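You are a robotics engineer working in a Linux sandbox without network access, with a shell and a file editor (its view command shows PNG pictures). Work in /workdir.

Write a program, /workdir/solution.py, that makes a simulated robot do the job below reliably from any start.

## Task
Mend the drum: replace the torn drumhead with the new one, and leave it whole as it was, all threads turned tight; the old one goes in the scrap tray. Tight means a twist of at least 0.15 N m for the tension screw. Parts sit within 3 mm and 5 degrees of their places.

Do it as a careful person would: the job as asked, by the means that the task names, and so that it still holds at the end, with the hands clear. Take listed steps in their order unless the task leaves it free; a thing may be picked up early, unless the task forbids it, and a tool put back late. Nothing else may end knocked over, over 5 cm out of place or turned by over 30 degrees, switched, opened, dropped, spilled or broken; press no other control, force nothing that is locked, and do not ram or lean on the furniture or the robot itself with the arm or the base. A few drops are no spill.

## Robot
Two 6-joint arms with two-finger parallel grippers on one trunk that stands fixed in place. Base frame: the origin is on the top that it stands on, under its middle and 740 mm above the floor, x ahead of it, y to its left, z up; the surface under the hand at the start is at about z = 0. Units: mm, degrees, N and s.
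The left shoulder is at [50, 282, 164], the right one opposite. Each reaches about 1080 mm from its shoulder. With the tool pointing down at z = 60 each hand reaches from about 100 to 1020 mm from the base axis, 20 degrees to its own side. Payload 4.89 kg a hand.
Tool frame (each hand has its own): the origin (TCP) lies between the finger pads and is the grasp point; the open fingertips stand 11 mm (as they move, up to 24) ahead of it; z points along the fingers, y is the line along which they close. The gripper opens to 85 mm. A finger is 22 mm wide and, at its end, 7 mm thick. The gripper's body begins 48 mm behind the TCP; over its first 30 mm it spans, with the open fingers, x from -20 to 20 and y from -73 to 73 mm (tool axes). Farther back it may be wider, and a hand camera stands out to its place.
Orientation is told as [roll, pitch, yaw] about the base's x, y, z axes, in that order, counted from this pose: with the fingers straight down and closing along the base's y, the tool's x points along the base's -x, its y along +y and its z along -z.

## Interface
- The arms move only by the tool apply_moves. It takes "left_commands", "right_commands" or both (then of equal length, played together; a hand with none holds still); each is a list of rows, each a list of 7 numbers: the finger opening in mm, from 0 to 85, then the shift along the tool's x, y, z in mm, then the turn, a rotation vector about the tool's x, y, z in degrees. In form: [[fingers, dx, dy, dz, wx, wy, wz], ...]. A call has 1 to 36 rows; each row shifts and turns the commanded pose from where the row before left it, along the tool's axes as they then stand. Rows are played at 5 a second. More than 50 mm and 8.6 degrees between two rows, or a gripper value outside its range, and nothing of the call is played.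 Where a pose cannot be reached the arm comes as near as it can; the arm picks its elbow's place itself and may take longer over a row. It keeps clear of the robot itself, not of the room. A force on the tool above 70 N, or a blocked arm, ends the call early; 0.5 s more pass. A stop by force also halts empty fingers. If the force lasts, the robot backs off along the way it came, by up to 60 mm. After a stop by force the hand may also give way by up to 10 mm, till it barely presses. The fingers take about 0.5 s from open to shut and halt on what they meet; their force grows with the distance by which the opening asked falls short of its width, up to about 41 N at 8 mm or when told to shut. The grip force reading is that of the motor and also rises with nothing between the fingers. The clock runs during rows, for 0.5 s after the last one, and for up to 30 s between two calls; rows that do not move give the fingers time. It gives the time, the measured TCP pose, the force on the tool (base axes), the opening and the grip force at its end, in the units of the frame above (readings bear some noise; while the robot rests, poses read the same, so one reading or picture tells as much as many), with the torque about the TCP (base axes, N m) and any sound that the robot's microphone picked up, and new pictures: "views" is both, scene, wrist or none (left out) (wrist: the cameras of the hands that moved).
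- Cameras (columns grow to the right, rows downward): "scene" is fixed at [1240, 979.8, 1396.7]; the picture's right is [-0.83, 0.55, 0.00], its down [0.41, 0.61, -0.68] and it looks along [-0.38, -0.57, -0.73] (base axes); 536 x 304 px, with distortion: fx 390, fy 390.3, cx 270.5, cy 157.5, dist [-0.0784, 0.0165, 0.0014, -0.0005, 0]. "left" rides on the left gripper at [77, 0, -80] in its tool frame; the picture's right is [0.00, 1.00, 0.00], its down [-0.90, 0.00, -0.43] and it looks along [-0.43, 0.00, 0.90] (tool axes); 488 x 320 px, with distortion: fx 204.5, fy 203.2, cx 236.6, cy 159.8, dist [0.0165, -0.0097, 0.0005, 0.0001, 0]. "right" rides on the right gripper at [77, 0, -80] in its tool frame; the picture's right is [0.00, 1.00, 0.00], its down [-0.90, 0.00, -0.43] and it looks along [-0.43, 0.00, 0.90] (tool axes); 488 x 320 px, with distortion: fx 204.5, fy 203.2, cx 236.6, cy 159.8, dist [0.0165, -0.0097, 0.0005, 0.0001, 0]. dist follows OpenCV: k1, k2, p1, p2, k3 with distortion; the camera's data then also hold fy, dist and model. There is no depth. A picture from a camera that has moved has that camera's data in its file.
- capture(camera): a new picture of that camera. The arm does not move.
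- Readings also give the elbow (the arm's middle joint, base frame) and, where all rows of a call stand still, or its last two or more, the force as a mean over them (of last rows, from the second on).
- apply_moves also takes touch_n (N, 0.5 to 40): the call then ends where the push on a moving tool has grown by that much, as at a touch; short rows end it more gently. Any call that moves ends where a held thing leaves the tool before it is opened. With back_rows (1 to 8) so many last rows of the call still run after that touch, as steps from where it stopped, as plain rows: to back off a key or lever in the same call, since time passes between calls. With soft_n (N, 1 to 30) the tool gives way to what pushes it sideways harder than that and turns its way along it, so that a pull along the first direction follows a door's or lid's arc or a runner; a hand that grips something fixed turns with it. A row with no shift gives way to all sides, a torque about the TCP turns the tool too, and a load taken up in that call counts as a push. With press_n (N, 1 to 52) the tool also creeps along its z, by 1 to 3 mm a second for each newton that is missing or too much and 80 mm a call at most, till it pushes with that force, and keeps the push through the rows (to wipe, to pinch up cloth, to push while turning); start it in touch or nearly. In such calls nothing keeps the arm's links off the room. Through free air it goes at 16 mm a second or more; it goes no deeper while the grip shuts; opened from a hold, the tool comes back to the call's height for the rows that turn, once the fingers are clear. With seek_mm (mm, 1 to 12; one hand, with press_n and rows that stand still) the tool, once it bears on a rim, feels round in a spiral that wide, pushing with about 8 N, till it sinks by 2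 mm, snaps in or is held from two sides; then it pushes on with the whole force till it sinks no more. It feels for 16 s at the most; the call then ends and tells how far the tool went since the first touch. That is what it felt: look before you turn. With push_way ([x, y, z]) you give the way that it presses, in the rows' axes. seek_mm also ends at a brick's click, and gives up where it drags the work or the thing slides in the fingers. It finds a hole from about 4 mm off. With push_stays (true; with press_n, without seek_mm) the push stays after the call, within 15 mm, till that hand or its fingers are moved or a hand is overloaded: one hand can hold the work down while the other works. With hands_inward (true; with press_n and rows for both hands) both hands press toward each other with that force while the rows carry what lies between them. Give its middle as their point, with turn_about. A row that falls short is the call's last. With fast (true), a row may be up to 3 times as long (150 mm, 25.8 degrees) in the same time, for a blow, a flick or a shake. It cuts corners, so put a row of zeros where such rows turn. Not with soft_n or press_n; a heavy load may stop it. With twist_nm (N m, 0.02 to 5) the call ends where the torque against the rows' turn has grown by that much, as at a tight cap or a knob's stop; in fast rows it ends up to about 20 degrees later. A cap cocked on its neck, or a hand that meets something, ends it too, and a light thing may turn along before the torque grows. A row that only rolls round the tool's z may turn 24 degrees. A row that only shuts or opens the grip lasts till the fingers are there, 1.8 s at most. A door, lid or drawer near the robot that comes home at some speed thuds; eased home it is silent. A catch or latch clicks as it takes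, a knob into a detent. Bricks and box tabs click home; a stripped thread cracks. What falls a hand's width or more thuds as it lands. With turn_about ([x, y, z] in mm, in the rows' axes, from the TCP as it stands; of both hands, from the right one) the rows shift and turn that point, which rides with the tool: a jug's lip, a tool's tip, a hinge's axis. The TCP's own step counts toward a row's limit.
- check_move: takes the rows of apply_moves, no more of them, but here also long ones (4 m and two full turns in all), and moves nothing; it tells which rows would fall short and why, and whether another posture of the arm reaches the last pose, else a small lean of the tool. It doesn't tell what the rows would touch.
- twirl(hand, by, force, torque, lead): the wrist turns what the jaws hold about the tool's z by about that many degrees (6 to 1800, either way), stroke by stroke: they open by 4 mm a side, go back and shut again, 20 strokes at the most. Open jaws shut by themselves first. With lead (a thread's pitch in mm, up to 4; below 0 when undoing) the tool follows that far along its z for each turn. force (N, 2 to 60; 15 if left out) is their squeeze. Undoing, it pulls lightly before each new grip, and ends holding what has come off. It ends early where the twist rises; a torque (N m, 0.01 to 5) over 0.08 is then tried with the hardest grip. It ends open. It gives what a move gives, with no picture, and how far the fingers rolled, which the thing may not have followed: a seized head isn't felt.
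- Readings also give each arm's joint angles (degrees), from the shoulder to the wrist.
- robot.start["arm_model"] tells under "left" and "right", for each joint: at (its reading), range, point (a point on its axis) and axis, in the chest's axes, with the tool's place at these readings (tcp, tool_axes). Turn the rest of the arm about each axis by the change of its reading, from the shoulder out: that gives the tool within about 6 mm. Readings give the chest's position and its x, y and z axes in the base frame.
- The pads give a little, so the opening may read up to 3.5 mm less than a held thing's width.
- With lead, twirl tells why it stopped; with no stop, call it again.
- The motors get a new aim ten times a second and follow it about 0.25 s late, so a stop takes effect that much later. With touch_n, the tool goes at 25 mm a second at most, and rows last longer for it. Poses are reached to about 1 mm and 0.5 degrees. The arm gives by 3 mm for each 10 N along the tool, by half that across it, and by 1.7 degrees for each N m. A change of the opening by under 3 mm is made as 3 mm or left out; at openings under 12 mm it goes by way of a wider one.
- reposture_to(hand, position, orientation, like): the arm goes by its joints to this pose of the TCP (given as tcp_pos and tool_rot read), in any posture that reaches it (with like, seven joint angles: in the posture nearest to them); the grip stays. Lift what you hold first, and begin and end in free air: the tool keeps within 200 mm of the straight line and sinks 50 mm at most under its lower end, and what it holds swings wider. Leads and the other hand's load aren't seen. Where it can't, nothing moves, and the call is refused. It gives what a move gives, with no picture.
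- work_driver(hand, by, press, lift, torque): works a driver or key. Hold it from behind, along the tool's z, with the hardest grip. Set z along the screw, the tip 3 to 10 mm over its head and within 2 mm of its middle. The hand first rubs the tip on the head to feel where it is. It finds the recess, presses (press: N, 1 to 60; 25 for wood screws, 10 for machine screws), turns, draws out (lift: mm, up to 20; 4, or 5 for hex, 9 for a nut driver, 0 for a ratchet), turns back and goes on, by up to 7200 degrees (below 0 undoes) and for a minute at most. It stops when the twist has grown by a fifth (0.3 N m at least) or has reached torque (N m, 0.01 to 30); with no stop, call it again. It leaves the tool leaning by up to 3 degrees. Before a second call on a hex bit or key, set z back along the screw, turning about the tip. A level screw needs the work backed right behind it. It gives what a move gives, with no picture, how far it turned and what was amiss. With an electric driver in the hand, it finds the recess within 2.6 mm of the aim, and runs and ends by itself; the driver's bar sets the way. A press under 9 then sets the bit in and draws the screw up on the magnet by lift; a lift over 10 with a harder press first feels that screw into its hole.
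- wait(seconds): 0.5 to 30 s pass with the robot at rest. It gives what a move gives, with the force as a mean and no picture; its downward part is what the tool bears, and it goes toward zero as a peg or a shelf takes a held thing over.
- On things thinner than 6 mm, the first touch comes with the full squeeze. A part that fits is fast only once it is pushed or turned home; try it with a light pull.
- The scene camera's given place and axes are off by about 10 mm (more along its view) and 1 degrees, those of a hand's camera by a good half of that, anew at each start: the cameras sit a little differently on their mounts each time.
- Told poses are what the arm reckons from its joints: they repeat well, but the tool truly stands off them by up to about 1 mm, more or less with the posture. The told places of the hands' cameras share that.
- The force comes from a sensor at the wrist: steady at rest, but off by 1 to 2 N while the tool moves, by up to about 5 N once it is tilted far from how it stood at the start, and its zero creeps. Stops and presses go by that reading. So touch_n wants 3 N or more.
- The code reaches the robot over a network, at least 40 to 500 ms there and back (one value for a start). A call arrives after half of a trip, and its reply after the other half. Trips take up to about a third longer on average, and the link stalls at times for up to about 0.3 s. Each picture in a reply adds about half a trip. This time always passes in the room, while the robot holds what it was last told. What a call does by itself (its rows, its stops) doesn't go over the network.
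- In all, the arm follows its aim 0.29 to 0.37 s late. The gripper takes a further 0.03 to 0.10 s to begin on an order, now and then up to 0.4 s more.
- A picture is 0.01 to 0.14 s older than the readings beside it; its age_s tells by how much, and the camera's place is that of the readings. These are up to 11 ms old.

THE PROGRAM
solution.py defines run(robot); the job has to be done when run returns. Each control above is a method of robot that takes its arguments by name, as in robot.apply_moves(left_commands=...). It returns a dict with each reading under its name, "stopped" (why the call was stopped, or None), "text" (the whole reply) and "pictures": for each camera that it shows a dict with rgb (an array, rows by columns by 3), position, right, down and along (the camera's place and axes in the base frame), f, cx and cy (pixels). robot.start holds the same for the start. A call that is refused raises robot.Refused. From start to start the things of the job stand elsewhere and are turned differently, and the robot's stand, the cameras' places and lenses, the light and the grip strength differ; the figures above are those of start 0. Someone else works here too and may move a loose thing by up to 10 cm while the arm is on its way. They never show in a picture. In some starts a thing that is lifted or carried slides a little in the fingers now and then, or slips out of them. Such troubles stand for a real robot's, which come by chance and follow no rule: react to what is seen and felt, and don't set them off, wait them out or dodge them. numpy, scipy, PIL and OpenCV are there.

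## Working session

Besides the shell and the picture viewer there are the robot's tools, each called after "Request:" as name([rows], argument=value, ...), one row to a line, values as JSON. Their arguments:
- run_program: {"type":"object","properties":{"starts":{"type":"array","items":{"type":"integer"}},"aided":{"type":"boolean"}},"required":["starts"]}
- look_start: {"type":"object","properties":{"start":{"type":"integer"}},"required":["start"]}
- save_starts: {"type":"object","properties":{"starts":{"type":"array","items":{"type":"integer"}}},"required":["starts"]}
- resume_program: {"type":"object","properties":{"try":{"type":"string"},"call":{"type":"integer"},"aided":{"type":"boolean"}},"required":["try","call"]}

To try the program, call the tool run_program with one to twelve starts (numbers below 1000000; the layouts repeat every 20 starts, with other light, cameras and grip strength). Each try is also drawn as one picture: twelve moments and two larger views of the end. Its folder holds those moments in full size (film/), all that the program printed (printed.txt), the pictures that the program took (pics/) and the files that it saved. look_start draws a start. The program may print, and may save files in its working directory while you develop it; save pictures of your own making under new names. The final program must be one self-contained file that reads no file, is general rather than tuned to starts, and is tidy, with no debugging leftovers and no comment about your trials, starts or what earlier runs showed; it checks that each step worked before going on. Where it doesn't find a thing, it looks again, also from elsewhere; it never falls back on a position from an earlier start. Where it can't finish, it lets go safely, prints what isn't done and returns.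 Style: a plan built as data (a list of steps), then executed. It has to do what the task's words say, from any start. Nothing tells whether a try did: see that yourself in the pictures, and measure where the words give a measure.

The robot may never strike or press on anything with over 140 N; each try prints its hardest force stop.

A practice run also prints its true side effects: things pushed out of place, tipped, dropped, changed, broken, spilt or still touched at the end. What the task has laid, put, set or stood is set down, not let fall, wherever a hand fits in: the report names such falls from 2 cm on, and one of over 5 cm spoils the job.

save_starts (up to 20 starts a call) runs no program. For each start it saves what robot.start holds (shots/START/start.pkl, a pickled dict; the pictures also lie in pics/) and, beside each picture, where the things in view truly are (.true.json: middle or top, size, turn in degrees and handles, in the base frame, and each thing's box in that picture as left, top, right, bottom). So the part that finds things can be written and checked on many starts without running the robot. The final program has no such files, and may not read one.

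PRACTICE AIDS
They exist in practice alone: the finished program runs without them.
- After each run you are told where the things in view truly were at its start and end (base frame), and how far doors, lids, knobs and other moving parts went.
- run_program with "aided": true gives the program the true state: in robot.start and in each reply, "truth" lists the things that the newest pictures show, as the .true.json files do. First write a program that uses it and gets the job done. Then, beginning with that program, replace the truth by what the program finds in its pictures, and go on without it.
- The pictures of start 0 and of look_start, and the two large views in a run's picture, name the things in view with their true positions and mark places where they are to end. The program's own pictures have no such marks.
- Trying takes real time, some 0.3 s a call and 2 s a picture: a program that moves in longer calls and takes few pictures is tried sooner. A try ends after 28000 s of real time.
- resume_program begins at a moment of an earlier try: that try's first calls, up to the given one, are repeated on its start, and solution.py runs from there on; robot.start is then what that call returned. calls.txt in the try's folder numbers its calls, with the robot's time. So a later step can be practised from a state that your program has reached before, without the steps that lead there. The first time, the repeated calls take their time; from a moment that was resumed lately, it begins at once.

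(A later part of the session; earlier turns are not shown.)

View /workdir/v/a.png

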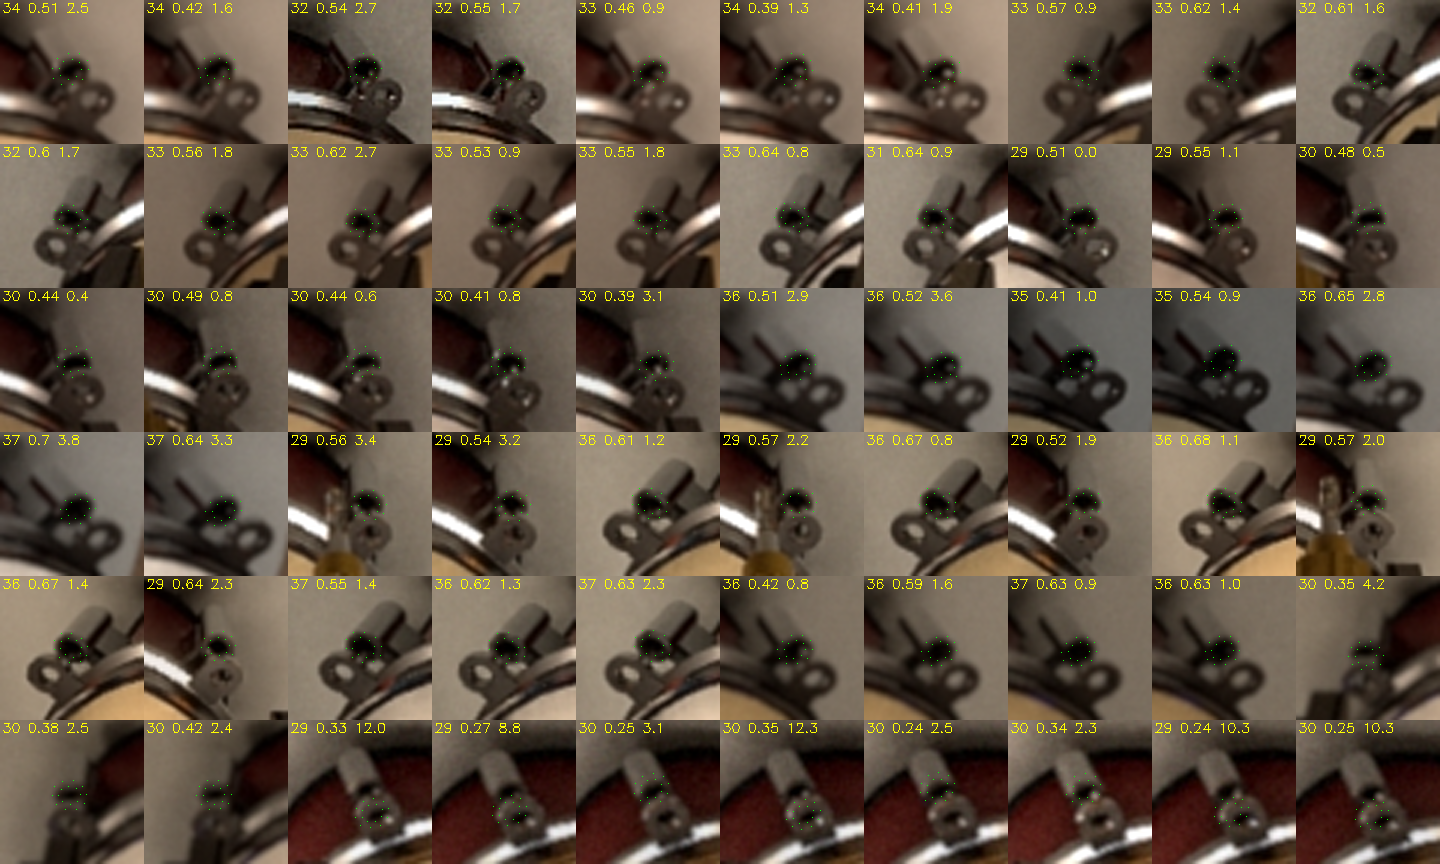

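```bash
cd /workdir; ls; ls src; wc -l src/*.py; cat mk.sh; ls runs | tail -30
```

```text
dev
ed.py
final.py
lg.py
mk.sh
pics
res.py
runs
shots
solution.py
src
start0
tools_view.py
v
a_core.py
b_plan.py
c_vision.py
d_shapes.py
dev.py
e_bench.py
f_job.py
   235 src/a_core.py
   139 src/b_plan.py
   311 src/c_vision.py
   153 src/d_shapes.py
    88 src/dev.py
   149 src/e_bench.py
  1041 src/f_job.py
  2116 total
#!/bin/sh
cd /workdir; cat src/[a-z]_*.py > final.py; cat final.py "$@" > solution.py; python -c "import solution"
048_start411
049_start408
050_start412
050_start413
050_start414
050_start415
050_start416
050_start417
050_start418
050_start419
050_start521
050_start528
050_start538
050_start545
051_start538
052_start538
053_start600
053_start601
053_start602
053_start603
053_start604
053_start605
053_start606
053_start607
053_start608
053_start609
053_start610
053_start611
054_start608
055_start607
```

```bash
cd /workdir; cat src/a_*.py src/b_*.py src/c_*.py
```

```text
"""Mend the drum: swap the torn head for the new one and turn the tension screws tight.

Units are mm, degrees, N and N m, in the robot's base frame. A tool pose is the six numbers
(x, y, z, tilt about x, tilt about y, yaw); a thing's place is (x, y, yaw).
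"""
import collections
import contextlib
import itertools
import operator

import cv2
import numpy as np
from scipy import ndimage, optimize
from scipy.spatial.transform import Rotation

UP = np.array([0.0, 0.0, 1.0])
TOOL_DOWN = np.diag([-1.0, 1.0, -1.0])
LEVEL = (0.0, 0.0)
BY_SCORE, BY_ROOM = operator.itemgetter(0), operator.itemgetter(2)


class Trouble(Exception):
    """A step did not work out."""


class NoView(Trouble):
    """A hand cannot get to where it would see a point."""


# ---------------------------------------------------------------- geometry

def heading(angle):
    a = np.radians(angle)
    return np.stack([np.cos(a), np.sin(a), np.zeros_like(a)], axis=-1)


def bearing(v):
    return np.degrees(np.arctan2(v[1], v[0]))


def wrap(angle, period=360.0):
    return (angle + period / 2) % period - period / 2


def at(place, z):
    return np.array([place[0], place[1], z], float)


def apart(a, b):
    return float(np.hypot(a[0] - b[0], a[1] - b[1]))


def turned(vector):
    return cv2.Rodrigues(np.radians(np.asarray(vector, float)))[0]


def spot(place, local):
    """Where a point of a thing lies on the table."""
    return at(place, 0) + turned([0, 0, place[2]]) @ local


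def pose(point, yaw, tilt=LEVEL):
    return np.array([*point, tilt[0], tilt[1], yaw], float)


def axes(p):
    return turned([p[3], p[4], 0]) @ turned([0, 0, p[5]]) @ TOOL_DOWN


def pose_from(point, rot, near_yaw):
    swing = np.cross(-UP, rot[:, 2])
    sine = np.linalg.norm(swing)
    swing *= np.degrees(np.arctan2(sine, -rot[2, 2])) / max(sine, 1e-9)
    yaw = bearing((turned(-swing) @ rot @ TOOL_DOWN)[:, 0])
    return pose(point, near_yaw + wrap(yaw - near_yaw), swing)


def point_of(p, local):
    """Where a point given in the tool's axes is in the room."""
    return p[:3] + axes(p) @ local


def holding_pose(local, point, yaw, slant=0.0):
    """The pose, slanted about the fingers' closing line, that brings a point in the tool's axes to a point."""
    rot = axes(pose(point, yaw)) @ turned([0, slant, 0])
    return pose_from(point - rot @ local, rot, yaw)


def raised(p, z):
    return np.array([p[0], p[1], z, *p[3:]], float)


ROUND_ABOUT = [np.zeros(3)] + [r * heading(360 * i / n) for r, n in ((2.2, 6), (4.5, 10)) for i in range(n)]


def between(a, b, step, turn=8.2):
    """Poses that lead from a to b in steps no longer than asked."""
    n = int(np.ceil(max(np.linalg.norm(b[:3] - a[:3]) / step, np.linalg.norm(b[3:] - a[3:]) / turn, 1)))
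    return [a + (b - a) * (i + 1) / n for i in range(n)]


# ---------------------------------------------------------------- the robot

class Arm:
    """One arm: its readings and the pose it was last told to take."""

    def __init__(self, rig, name, side):
        self.rig, self.name, self.side = rig, name, side
        self.base = np.array([60.0, -420.0 * side, 164.0])
        self.home = pose([340, 20 - 308 * side, 400], 0)
        self.aim = self.pose
        self.grip = min(85.0, self.opening)
        self.load = None
        self.least_opening = 0.0

    def read(self, key):
        return self.rig.reply[f"{self.name}_{key}"]

    @property
    def pose(self):
        joints = self.read("joint angles")
        rot = Rotation.from_euler("xyz", self.read("tool_rot"), degrees=True).as_matrix() @ TOOL_DOWN
        return pose_from(self.read("tcp_pos"), rot, self.side * (joints[0] - joints[6]))

    @property
    def opening(self):
        return self.read("opening")

    @property
    def force(self):
        return np.array(self.rig.reply.get(f"{self.name}_mean force", self.read("contact_force")), float)

    @property
    def twist(self):
        return self.read("torque")[2]

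    def mid_yaw(self, point):
        """The yaw at which the last joint stands in the middle of its range."""
        reach = max(apart(point, self.base), 135.0)
        return bearing(np.asarray(point)[:3] - self.base) - self.side * np.degrees(np.arcsin(134 / reach))

    def fit(self, p, period=360.0):
        """The same pose, with the yaw that suits the last joint best."""
        mid = self.mid_yaw(p[:3] - 242 * axes(p)[:, 2])
        return np.array([*p[:5], mid + wrap(p[5] - mid, period)])

    def rows(self, poses, grip):
        rows, last = [], self.aim
        for p in poses:
            frame = axes(last)
            turn = Rotation.from_matrix(frame.T @ axes(p)).as_rotvec(degrees=True)
            rows.append([float(v) for v in (grip, *(frame.T @ (p[:3] - last[:3])), *np.round(turn, 6))])
            last = p
        return rows

    def go(self, *targets, grip=None, step=45.0, **options):
        poses = []
        for target in targets:
            poses += between(poses[-1] if poses else self.aim, np.asarray(target, float), step)
        return self.rig.play({self: poses}, {self: grip}, **options)

    def shift(self, vector, **options):
        return self.go(self.aim + [*vector, 0, 0, 0], **options)

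    def roll(self, yaw, **options):
        target = np.array([*self.aim[:5], yaw])
        return self.rig.play({self: between(self.aim, target, 45.0, 23.5)}, **options)

    def fingers(self, grip, rows=2):
        return self.rig.play({self: [self.aim] * rows}, {self: grip})

    def grasp(self, what, narrowest, widest):
        """Shut the fingers on a thing of known width. From then on every move checks that it is still there."""
        self.fingers(0)
        if not narrowest < self.opening < widest:
            raise Trouble(f"the {what} is not between the fingers")
        self.least_opening = narrowest

    @property
    def holds(self):
        return self.least_opening > 0

    def rest(self):
        """Stand still for a moment and give the mean force."""
        self.rig.play({self: [self.aim] * 3})
        return self.force

    def trust_readings(self, share=0.5):
        self.aim = self.aim + share * (self.pose - self.aim)

    def settle(self, target, within=0.6):
        """Take out what is left between the measured pose and a target."""
        for _ in range(3):
            miss = target - self.pose
            if np.abs(miss[:3]).max() < within and np.abs(miss[3:]).max() < 0.6 * within:
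                break
            self.go(self.aim + 0.8 * miss)
        self.aim = np.array(target, float)


class Rig:
    """Both arms, and the calls that move them."""

    def __init__(self, robot):
        self.robot, self.reply = robot, robot.start
        self.left, self.right = Arm(self, "left", -1), Arm(self, "right", 1)
        self.arms = (self.left, self.right)

    def other(self, arm):
        return self.left if arm is self.right else self.right

    def together(self, targets, step=45.0, **options):
        count = max(len(between(arm.aim, p, step)) for arm, p in targets.items())
        return self.play({arm: np.linspace(arm.aim, p, count + 1)[1:] for arm, p in targets.items()}, **options)

    def play(self, paths, grips=None, **options):
        """Take each arm through its poses, one a row. False if the move was cut short."""
        length = max(len(poses) for poses in paths.values())
        paths = {arm: list(poses) + [poses[-1]] * (length - len(poses)) for arm, poses in paths.items()}
        for arm, grip in (grips or {}).items():
            if grip is not None:
                arm.grip, arm.least_opening, arm.load = grip, 0.0, None
        for start in range(0, length, 36):
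            part = {arm: poses[start:start + 36] for arm, poses in paths.items()}
            rows = {f"{arm.name}_commands": arm.rows(poses, arm.grip) for arm, poses in part.items()}
            self.reply = self.robot.apply_moves(**rows, **options)
            cut = self.reply["stopped"] or any(word in self.reply["text"] for word in ("out of reach", "measured one"))
            for arm, poses in part.items():
                arm.aim = arm.pose if cut else poses[-1]
                if arm.holds and arm.opening < arm.least_opening:
                    arm.least_opening, arm.load = 0.0, None
                    raise Trouble(f"what the {arm.name} hand held has left its fingers")
            if cut:
                return False
        return True


# ---------------------------------------------------------------- keeping the arms clear

LEAFLET_PLATES = (((96, 0, 0), (-54, 0, 265), 210), ((-88, 0, 0), (-25, 0, 212), 128), ((96, 0, 0), (-96, 0, 0), 210))
HEAD_RADIUS = 85.0
PAD_HALF = 11.0
FINGERTIP = 23.3
CLASP_OPENING = 22.0
CARRY_HEIGHT, APPROACH_HEIGHT = 135.0, 178.0
UPPER_ARM, LOWER_ARM, HAND, BUT_FINGERS = slice(0, 37), slice(37, -18), slice(-18, None), slice(0, -3)


def limbs(arm, p, opening=85.0):
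    """The arm at a pose as a row of balls (x, y, z, radius), or None where it does not reach."""
    rot = axes(p)
    tcp, along = p[:3], rot[:, 2]
    wrist = tcp - 242 * along
    if apart(wrist, arm.base) < 200 or abs(p[5] - arm.mid_yaw(wrist)) > 168:
        return None
    ahead = heading(arm.mid_yaw(wrist))
    inward = arm.side * np.cross(UP, ahead)
    link = arm.side * np.cross(along, inward)
    link /= np.linalg.norm(link)
    span = wrist - 100 * link - 134 * inward - arm.base
    reach = np.linalg.norm(span)
    if not 150 < reach < 805:
        return None
    rise = np.arctan2(span[2], span @ ahead) + np.arccos((425**2 + reach**2 - 392**2) / (850 * reach))
    upper = np.cos(rise) * ahead + np.sin(rise) * UP
    base, elbow, hand = arm.base, arm.base + 425 * upper, arm.base + span
    parts = [
        (base + 98 * inward, base + 168 * inward, 62, 3),
        (base + 166 * inward, base + 166 * inward + 300 * upper, 40, 13),
        (base + 138 * inward, base + 138 * inward + 400 * upper, 53, 21),
        (elbow + 27 * inward, elbow + 147 * inward, 55, 4),
        (elbow + 7 * inward, hand + 7 * inward, 40, 14),
        (hand - 13 * inward, hand + 127 * inward, 42, 6),
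        (wrist - 110 * link, wrist + 10 * link, 42, 6),
        (wrist - 20 * along, tcp - 90 * along, 45, 8),
        (tcp + rot @ [45, 0, -85], tcp + rot @ [77, 0, -85], 25, 3),
        (tcp + rot @ [0, -45, -55], tcp + rot @ [0, 45, -55], 22, 4),
        (tcp + rot @ [0, -opening / 2, 5], tcp + rot @ [0, opening / 2, 5], 14, 3),
    ]
    body = np.vstack([np.linspace([*a, radius], [*b, radius], count) for a, b, radius, count in parts])
    return body if room_between(body[UPPER_ARM], body[HAND]) > 10 else None


def off_leaflet(points, leaflet):
    """How far points are from the leaflet's board, its prop and its base."""
    local = (points - at(leaflet, 0)) @ turned([0, 0, leaflet[2]])
    gaps = []
    for foot, top, half_width in LEAFLET_PLATES:
        d, slope = local - foot, np.subtract(top, foot)
        nearest = np.clip(d @ slope / (slope @ slope), 0, 1)[:, None] * slope
        nearest[:, 1] = np.clip(d[:, 1], -half_width, half_width)
        gaps.append(np.linalg.norm(d - nearest, axis=1))
    return np.min(gaps, axis=0)


def room_by_leaflet(body, places):
    return float((off_leaflet(body[:, :3], places["leaflet"]) - body[:, 3]).min())


def room_around(body, places):
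    """The least gap between an arm and the leaflet, the drum or the top of the lower things."""
    if body is None:
        return -100.0
    sideways = np.linalg.norm(body[:, :2] - places["drum"][:2], axis=1) - 104
    off_drum = np.hypot(np.maximum(sideways, 0), np.maximum(body[:, 2] - 100, 0)) - body[:, 3]
    aloft = body[:, 2] - body[:, 3]
    return min(room_by_leaflet(body, places), off_drum[BUT_FINGERS].min(), aloft[LOWER_ARM].min() - 75)


def room_between(a, b):
    if a is None or b is None:
        return -100.0
    return float((np.linalg.norm(a[:, None, :3] - b[:, :3], axis=2) - a[:, 3:] - b[:, 3]).min())


def room_for_hand(p, opening, edges):
    """The least gap between a hand and the things that stand on the table, given by points of their top edges."""
    local = (np.concatenate([edges * [1, 1, share] for share in np.linspace(0.2, 1, 9)]) - p[:3]) @ axes(p)
    behind = FINGERTIP - local[:, 2]
    half_x = np.interp(behind, (35, 60, 85), (PAD_HALF, 20, 40))
    half_y = np.interp(behind, (15, 35, 43, 90), (opening / 2 + 7, opening / 2 + 15, opening / 2 + 32, 70))
    fingers = np.max([np.abs(local[:, 0]) - half_x, np.abs(local[:, 1]) - half_y, -behind], axis=0)
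    camera = np.linalg.norm(local - [70, 0, -85], axis=1) - 32
    return float(np.minimum(fingers, camera).min(initial=100.0))


def clasp_pose(arm, middle, rim_z, line, slant, gap=0.0):
    """The pose in which the side of a hand's fingers meets a drumhead's rim.

    The left hand stands in the direction `line` from the head's middle and the right one opposite.
    A slant is (roll about that line, lean away from the head, the tool's yaw from that line).
    """
    roll, lean, twist = slant
    out = -arm.side * heading(line)
    rot = turned(roll * heading(line)) @ turned(lean * np.cross(UP, out)) @ axes(pose([0, 0, 0], line + twist))
    height = rim_z + (1.0 if lean > 0 else 8.0 if lean < 0 else 4.5)
    overlap = (4.0 if lean > 0 else 6.5 if lean < 0 else 3.0) + 18 * abs(np.sin(np.radians(roll)))
    touch = at(middle, height) + (np.sqrt(HEAD_RADIUS**2 - PAD_HALF**2) + gap) * out
    point = touch - rot @ [-np.sign(out @ rot[:, 0]) * PAD_HALF, 0, FINGERTIP - overlap]
    return pose_from(point, rot, line + twist)


def plan_clasp(arms, places, source, target, slants, squarely=None):
    """Choose how two hands carry a drumhead between two points (x, y, height of its rim).

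    Gives the line through the hands at the source and at the target, and each hand's slant. With
    `squarely`, the line at the target lies at that angle or at a right angle to it.
    """
    lines = np.arange(0.0, 241.0, 7.5) + (squarely or 0) % 7.5
    shares = np.linspace(0, 1, 4)
    stations = [(at(source, APPROACH_HEIGHT), 8.0), (source, 8.0),
                *((at(source + share * (target - source), CARRY_HEIGHT), 0.0) for share in shares),
                (target, 5.0), (at(target, APPROACH_HEIGHT), 8.0)]
    room = np.full((len(stations), len(lines), len(slants), len(slants)), -100.0)
    for (i, (point, gap)), (j, angle) in itertools.product(enumerate(stations), enumerate(lines)):
        bodies = [[limbs(arm, clasp_pose(arm, point, point[2], angle, slant, gap), CLASP_OPENING) for slant in slants]
                  for arm in arms]
        left, right = ([room_around(body, places) for body in row] for row in bodies)
        for a, b in np.argwhere(np.minimum.outer(left, right) > -5):
            room[i, j, a, b] = min(left[a], right[b], room_between(bodies[0][a], bodies[1][b]) - 5, 20.0)
    effort = np.abs(np.array(slants)[:, :2]) @ [0.12, 0.1]
    effort = np.add.outer(effort, effort)
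    options = []
    for first, last in itertools.product(range(len(lines)), repeat=2):
        if squarely is None or abs(wrap(lines[last] - squarely, 90)) < 1:
< truncated lines 366-409 >
... + 90))


def wall(radius, low, high):
    return Shape(walls=[0, 0, low, *UP, radius, high - low])


def line(a, b, step=8.0):
    a, b = np.array(a, float), np.array(b, float)
    length = np.linalg.norm(b - a)
    share = np.linspace(2.5 / length, 1 - 2.5 / length, int(length / step) + 2)[:, None]
    return Shape(a + share * (b - a), np.tile((b - a) / length, (len(share), 1)))


def oblong(half_x, half_y, z):
    corners = [(half_x * i, half_y * j, z) for i, j in ((1, 1), (-1, 1), (-1, -1), (1, -1))]
    return sum((line(corners[k - 1], corners[k]) for k in range(4)), Shape())


class View:
    """One picture of a hand's camera. `mount` corrects the camera's told place and axes."""

    def __init__(self, picture, mount):
        self.picture, self.mount = picture, mount
        self.rgb = cv2.GaussianBlur(picture["rgb"].astype(np.float32), (0, 0), 0.7)
        self.slopes = [cv2.Sobel(self.rgb, cv2.CV_32F, *d, scale=1 / 8) for d in ((1, 0), (0, 1))]
        self.faint = 1.5 + 0.03 * float(np.median(self.rgb[:FINGER_ROW]))
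        self.blind, self.walls = np.zeros(self.rgb.shape[:2], np.uint8), Shape().walls

    def camera(self, mount=None):
        mount = self.mount if mount is None else mount
        told = np.array([self.picture[k] for k in ("right", "down", "along")], float)
        return np.array(self.picture["position"], float) + mount[:3] @ told, turned(mount[3:]) @ told

    def project(self, points, mount=None):
        """Pixels of points in the base frame; far outside the picture for what the lens does not take in."""
        position, rot = self.camera(mount)
        local = (points - position) @ rot.T
        x, y = np.moveaxis(local[..., :2] / np.maximum(local[..., 2:], 1e-3), -1, 0)
        r2 = np.minimum(x * x + y * y, 2.5)
        k1, k2, p1, p2, k3 = self.picture.get("dist", np.zeros(5))
        radial = 1 + r2 * (k1 + r2 * (k2 + r2 * k3))
        u = x * radial + 2 * p1 * x * y + p2 * (r2 + 2 * x * x)
        v = y * radial + 2 * p2 * x * y + p1 * (r2 + 2 * y * y)
        pixels = np.stack([self.picture["f"] * u + self.picture["cx"],
                           self.picture.get("fy", self.picture["f"]) * v + self.picture["cy"]], axis=-1)
        return np.where(r2[..., None] < 2.5, pixels, -1e3)

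    def covers(self, pixels, margin=3):
        u, v = pixels[..., 0], pixels[..., 1]
        inside = (u > margin) & (u < self.rgb.shape[1] - 1 - margin) & (v > margin) & (v < FINGER_ROW)
        return inside & (self.blind[(inside * v + 0.5).astype(int), (inside * u + 0.5).astype(int)] == 0)

    def outline(self, clouds):
        """Which pixels lie within the outline of one of some clouds of points."""
        mask = np.zeros_like(self.blind)
        for pixels in map(self.project, clouds):
            pixels = np.round(pixels[pixels[:, 0] > -1e3]).astype(np.int32)
            if len(pixels):
                cv2.fillConvexPoly(mask, cv2.convexHull(pixels), 1)
        return mask

    def behind(self, scene):
        """This picture, knowing of the walls in a scene that hide other things."""
        view = View(self.picture, self.mount)
        view.walls = scene.walls
        return view

    def without(self, scene, clouds):
        """This picture, blind to the edges of a scene and to all within some clouds of points."""
        view = self.behind(scene)
        ends = np.stack([self.project(scene.points + by * scene.tangents) for by in (-5, 5)], axis=1)
        ends = np.round(ends[view.unhidden(scene.points) & (ends > -1e3).all(axis=(1, 2))]).astype(np.int32)
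        view.blind = cv2.polylines(self.outline(clouds), list(ends), False, 1, 3)
        view.slopes = [slope * (view.blind == 0)[..., None] for slope in self.slopes]
        return view

    def unhidden(self, points, walls=()):
        """Which points are not behind a wall."""
        ray = self.camera()[0] - points
        ray /= np.linalg.norm(ray, axis=-1, keepdims=True)
        free = np.ones(points.shape[:-1], bool)
        for foot, axis, (radius, height) in (np.split(row, [3, 6]) for row in (*self.walls, *walls)):
            d = points - foot
            z, climb = d @ axis, ray @ axis
            a, b = np.maximum(1 - climb**2, 1e-9), (d * ray).sum(-1) - z * climb
            square = b * b - a * ((d * d).sum(-1) - z * z - radius**2)
            for sign in (-1, 1):
                far = (-b + sign * np.sqrt(np.maximum(square, 0))) / a
                free &= ~((square > 0) & (far > 0.55) & (np.abs(z + far * climb - height / 2) < height / 2))
        return free

    def sees(self, shape):
        return self.unhidden(shape.points, shape.walls) & self.covers(self.project(shape.points))

    def edges(self, shape, chosen):
        """How strongly the picture changes across and along the shape's edges, in units of a faint edge."""
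        pixels = self.project(shape.points[chosen])
        along = self.project(shape.points[chosen] + shape.tangents[chosen]) - pixels
        along /= np.maximum(np.linalg.norm(along, axis=1, keepdims=True), 1e-6)
        gx, gy = (cv2.remap(s, pixels[None].astype(np.float32), None, cv2.INTER_CUBIC)[0] for s in self.slopes)
        across = ((gx * along[:, 1:] - gy * along[:, :1]) ** 2).mean(1)
        lengthwise = ((gx * along[:, :1] + gy * along[:, 1:]) ** 2).mean(1)
        return across / self.faint**2, lengthwise / self.faint**2

    def from_above(self, xs, ys, z):
        """The picture as if it showed the plane at height z, and which part of that plane it covers."""
        pixels = self.project(np.stack(np.broadcast_arrays(xs[:, None], ys[None], float(z)), axis=-1))
        flat = cv2.remap(self.rgb, pixels.astype(np.float32), None, cv2.INTER_LINEAR, borderMode=cv2.BORDER_REPLICATE)
        return flat, self.covers(pixels)


def guesses(view, shape, near, reach, count=4):
    """The places within reach of a given one at which a shape's edges fit a picture best."""
    cell = 2.5 if reach < 200 else 3.5
    span = np.linalg.norm(shape.points[:, :2], axis=1).max()
    pad = int(span / cell) + 2
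    xs, ys = (np.arange(a - reach - pad * cell, a + reach + pad * cell, cell) for a in near[:2])
    fields = {}
    for z in set(shape.points[:, 2]):
        flat, covered = view.from_above(xs, ys, z)
        gx, gy = (cv2.Sobel(flat, cv2.CV_32F, *d, scale=1 / 8) for d in ((0, 1), (1, 0)))
        xx, yy, xy = (gx * gx).mean(2), (gy * gy).mean(2), (gx * gy).mean(2)
        weight = covered / (xx + yy + view.faint**2)
        fields[z] = ((yy - xx) * weight).astype(np.float32), (-2 * xy * weight).astype(np.float32), covered
    size = len(xs) - 2 * pad, len(ys) - 2 * pad
    best, best_yaw = np.zeros(size), np.zeros(size)
    for yaw in near[2] - shape.period / 2 + np.arange(0, max(shape.period, 1), np.degrees(1.6 * cell / span)):
        spun = shape.put([0, 0, yaw])
        doubled = 2 * np.arctan2(spun.tangents[:, 1], spun.tangents[:, 0])
        total, seen = np.zeros(size, np.float32), np.zeros(size, np.float32)
        for (i, j), z, angle in zip(np.round(spun.points[:, :2] / cell).astype(int) + pad, shape.points[:, 2], doubled):
            cosine, sine, covered = (f[i:i + size[0], j:j + size[1]] for f in fields[z])
            total += float(np.cos(angle)) * cosine + float(np.sin(angle)) * sine
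            seen += covered
        score = total / np.maximum(seen, 0.7 * len(doubled))
        best_yaw[score > best] = yaw
        best = np.maximum(best, score)
    peaks = np.argwhere((best == ndimage.maximum_filter(best, 9)) & (best > 0.1))
    peaks = sorted(peaks, key=lambda ij: -best[tuple(ij)])[:count]
    return [np.array([xs[i + pad], ys[j + pad], best_yaw[i, j]]) for i, j in peaks]


def edge_forms(view, points):
    """For each point of the room a matrix F: a line through it in the direction t runs along an edge by t F t."""
    gx, gy = view.slopes
    weight = 1 / ((gx * gx + gy * gy).mean(2) + view.faint**2)
    pixels = view.project(points).astype(np.float32)
    seen = view.covers(pixels) & view.unhidden(points)
    cosine, sine = (cv2.remap(cv2.GaussianBlur(field.mean(2) * weight, (0, 0), 1.5), pixels, None, cv2.INTER_LINEAR)
                    * seen for field in (gy * gy - gx * gx, -2 * gx * gy))
    position, rot = view.camera()
    local = (points - position) @ rot.T
    right, down = (np.moveaxis(rot[i] - local[..., i:i + 1] / local[..., 2:] * rot[2], -1, 0) for i in range(2))
    return right[:, None] * (cosine * right + sine * down) + down[:, None] * (sine * right - cosine * down)


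def buried(points, walls, depth):
    """Which points lie deeper than that in the table, or within or under upright walls."""
    inside = points[..., 2] < -depth
    for x, y, z, *_, radius, height in walls:
        within = np.hypot(points[..., 0] - x, points[..., 1] - y) < radius - depth
        inside |= within & (points[..., 2] < z + height - depth)
    return inside


def lying_guesses(views, rings, near, count=12):
    """The ways (place, lift, tilt) in which large rings fit several pictures best, at any height and tilt."""
    cell, pad, size = 6.0, 16, (51, 51, 22)
    corner = at(near, 0) - cell * (np.array([size[0] // 2, size[1] // 2, 0]) + pad)
    grid = corner + cell * np.stack(np.indices(np.add(size, 2 * pad)), axis=-1)
    forms = sum(edge_forms(view, grid.reshape(len(grid), -1, 3)) for view in views).reshape(3, 3, *grid.shape[:3])
    forms[:, :, buried(grid, views[0].walls, cell)] = -len(views) * np.eye(3)[..., None]
    upper = np.triu_indices(3)
    forms = forms[upper].astype(np.float32)
    tilts = [slope * heading(way)[:2] for slope in range(0, 91, 7)
             for way in np.linspace(0, 360, 1 + int(50 * np.sin(np.radians(slope))), endpoint=False)]
    found = []
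    for tilt in tilts:
        spun, score = rings.put([0, 0, 0], 0, tilt), np.zeros(size, np.float32)
        for (i, j, k), tangent in zip(np.round(spun.points / cell).astype(int) + pad, spun.tangents):
            for weight, form in zip((np.outer(tangent, tangent) * (2 - np.eye(3)))[upper].tolist(), forms):
                score += weight * form[i:i + size[0], j:j + size[1], k:k + size[2]]
        found.append((score.max(), grid[tuple(np.add(np.unravel_index(score.argmax(), size), pad))], tilt))
    found.sort(key=lambda guess: -guess[0])
    return [(at(point, 0), point[2], tilt) for _, point, tilt in found[:count]]


def match(views, shape, place, lift=0.0, tilt=LEVEL):
    """How well a shape at a place agrees with pictures (0 to 1), and the share of it that they cover."""
    placed = shape.put(place, lift, tilt)
    scores, covered = [], np.zeros(len(shape.points), bool)
    for view in views:
        chosen = view.sees(placed)
        covered |= view.covers(view.project(placed.points))
        if chosen.any():
            across, lengthwise = view.edges(placed, chosen)
            scores.append((across - lengthwise) / (across + lengthwise + 1))
    return (float(np.concatenate(scores).mean()) if scores else 0.0), float(covered.mean())


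def refine(views, shape, place, lift=0.0, tilt=LEVEL, free_lift=False, free_tilt=False):
    """Slide a shape onto the edges in the pictures. Gives its place, its lift and its tilt."""
    state = np.array([*place, lift, *tilt], float)
    free = [0, 1] + [2] * (shape.period > 0) + [3] * free_lift + [4, 5] * free_tilt
    swing = np.degrees(1 / np.linalg.norm(shape.points[:, :2], axis=1).max())
    unit = np.array([1.0, 1.0, swing, 2.0, 2 * swing, 2 * swing])[free]
    for reach in (4.0, 4.0) * free_tilt + (2.0, 0.6):
        chosen = [(view, view.sees(shape.put(state, state[3], state[4:]))) for view in views]
        chosen = [(view, mask) for view, mask in chosen if mask.any()]

        def misfit(change):
            moved = state.copy()
            moved[free] += change * unit
            placed = shape.put(moved, moved[3], moved[4:])
            return -sum(np.log1p(view.edges(placed, mask)[0]).sum() for view, mask in chosen)

        corners = reach * np.vstack([np.zeros(len(free)), np.eye(len(free))])
        options = dict(initial_simplex=corners, xatol=0.03, fatol=1.0, maxfev=100 * max(len(free), 3))
        state[free] += optimize.minimize(misfit, corners[0], method="Nelder-Mead", options=options).x * unit
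    return state[:3], state[3], state[4:]


def merit(fit):
    return fit[0] * min(fit[1] / 0.6, 1.0)


def best_lie(views, shape, starts):
    """Slide a shape onto the edges from several starts (place, lift, tilt). Gives the best agreement, and that lie."""
    def agreement(lie):
        return merit(match(views, shape, *lie)) - buried(shape.put(*lie).points, views[0].walls, 3.0).mean()

    lie = max((refine(views, shape, *start, True, True) for start in starts), key=agreement)
    return agreement(lie), lie


def search(view, shape, near, reach, lift=0.0):
    """The best fit of a shape in a picture within reach of a place: (agreement, share covered, place)."""
    found = [(0.0, 0.0, near)]
    for guess in guesses(view, shape.put([0, 0, 0], lift), near, reach):
        place = refine([view], shape, guess, lift)[0]
        found.append((*match([view], shape, place, lift), place))
    return max(found, key=merit)


def pinpoint(view, shape, near, lift=0.0):
    """The best fit of a small shape within a few mm of a point: (agreement, place)."""
    places = [refine([view], shape, at(near, 0) + offset, lift)[0] for offset in ROUND_ABOUT]
    return max(((np.prod(match([view], shape, place, lift)), place) for place in places), key=BY_SCORE)


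def calibrate(views, marks, starts):
    """Find how a camera sits on its mount. Gives the typical miss in pixels.

    A mark is (shape, height); starts[v, m] is about where picture v shows mark m.
    """
    mount, heights = views[0].mount, np.array([z for _, z in marks], float)
    for loss in ("soft_l1", "soft_l1", "cauchy"):
        seen = []
        for (v, m), start in starts.items():
            shape, z = marks[m]
            if match([views[v]], shape, start, z)[1] == 1:
                place = refine([views[v]], shape, start, z)[0]
                if match([views[v]], shape, place, z)[0] > 0.5:
                    seen.append((v, m, place, views[v].project(at(place, z))))
        spots = np.array([np.median([place[:2] for _, m, place, _ in seen if m == mark] or [(0, 0)], axis=0)
                          for mark in range(len(marks))])

        def errors(x):
            points = np.c_[x[6:].reshape(-1, 2), heights]
            pixels = [view.project(points, x[:6]) for view in views]
            return np.concatenate([pixels[v][m] - pixel for v, m, _, pixel in seen] + [x[:3] / 30, x[3:6] / 3])

        solution = optimize.least_squares(errors, np.r_[mount, spots.ravel()], loss=loss, f_scale=0.3, max_nfev=40)
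        mount[:], spots = solution.x[:6], solution.x[6:].reshape(-1, 2)
        starts = {(v, m): at(spots[m], 0) for v in range(len(views)) for _, m, _, _ in seen}
    return float(np.median(np.abs(solution.fun))) if len(seen) >= 14 else np.inf
```

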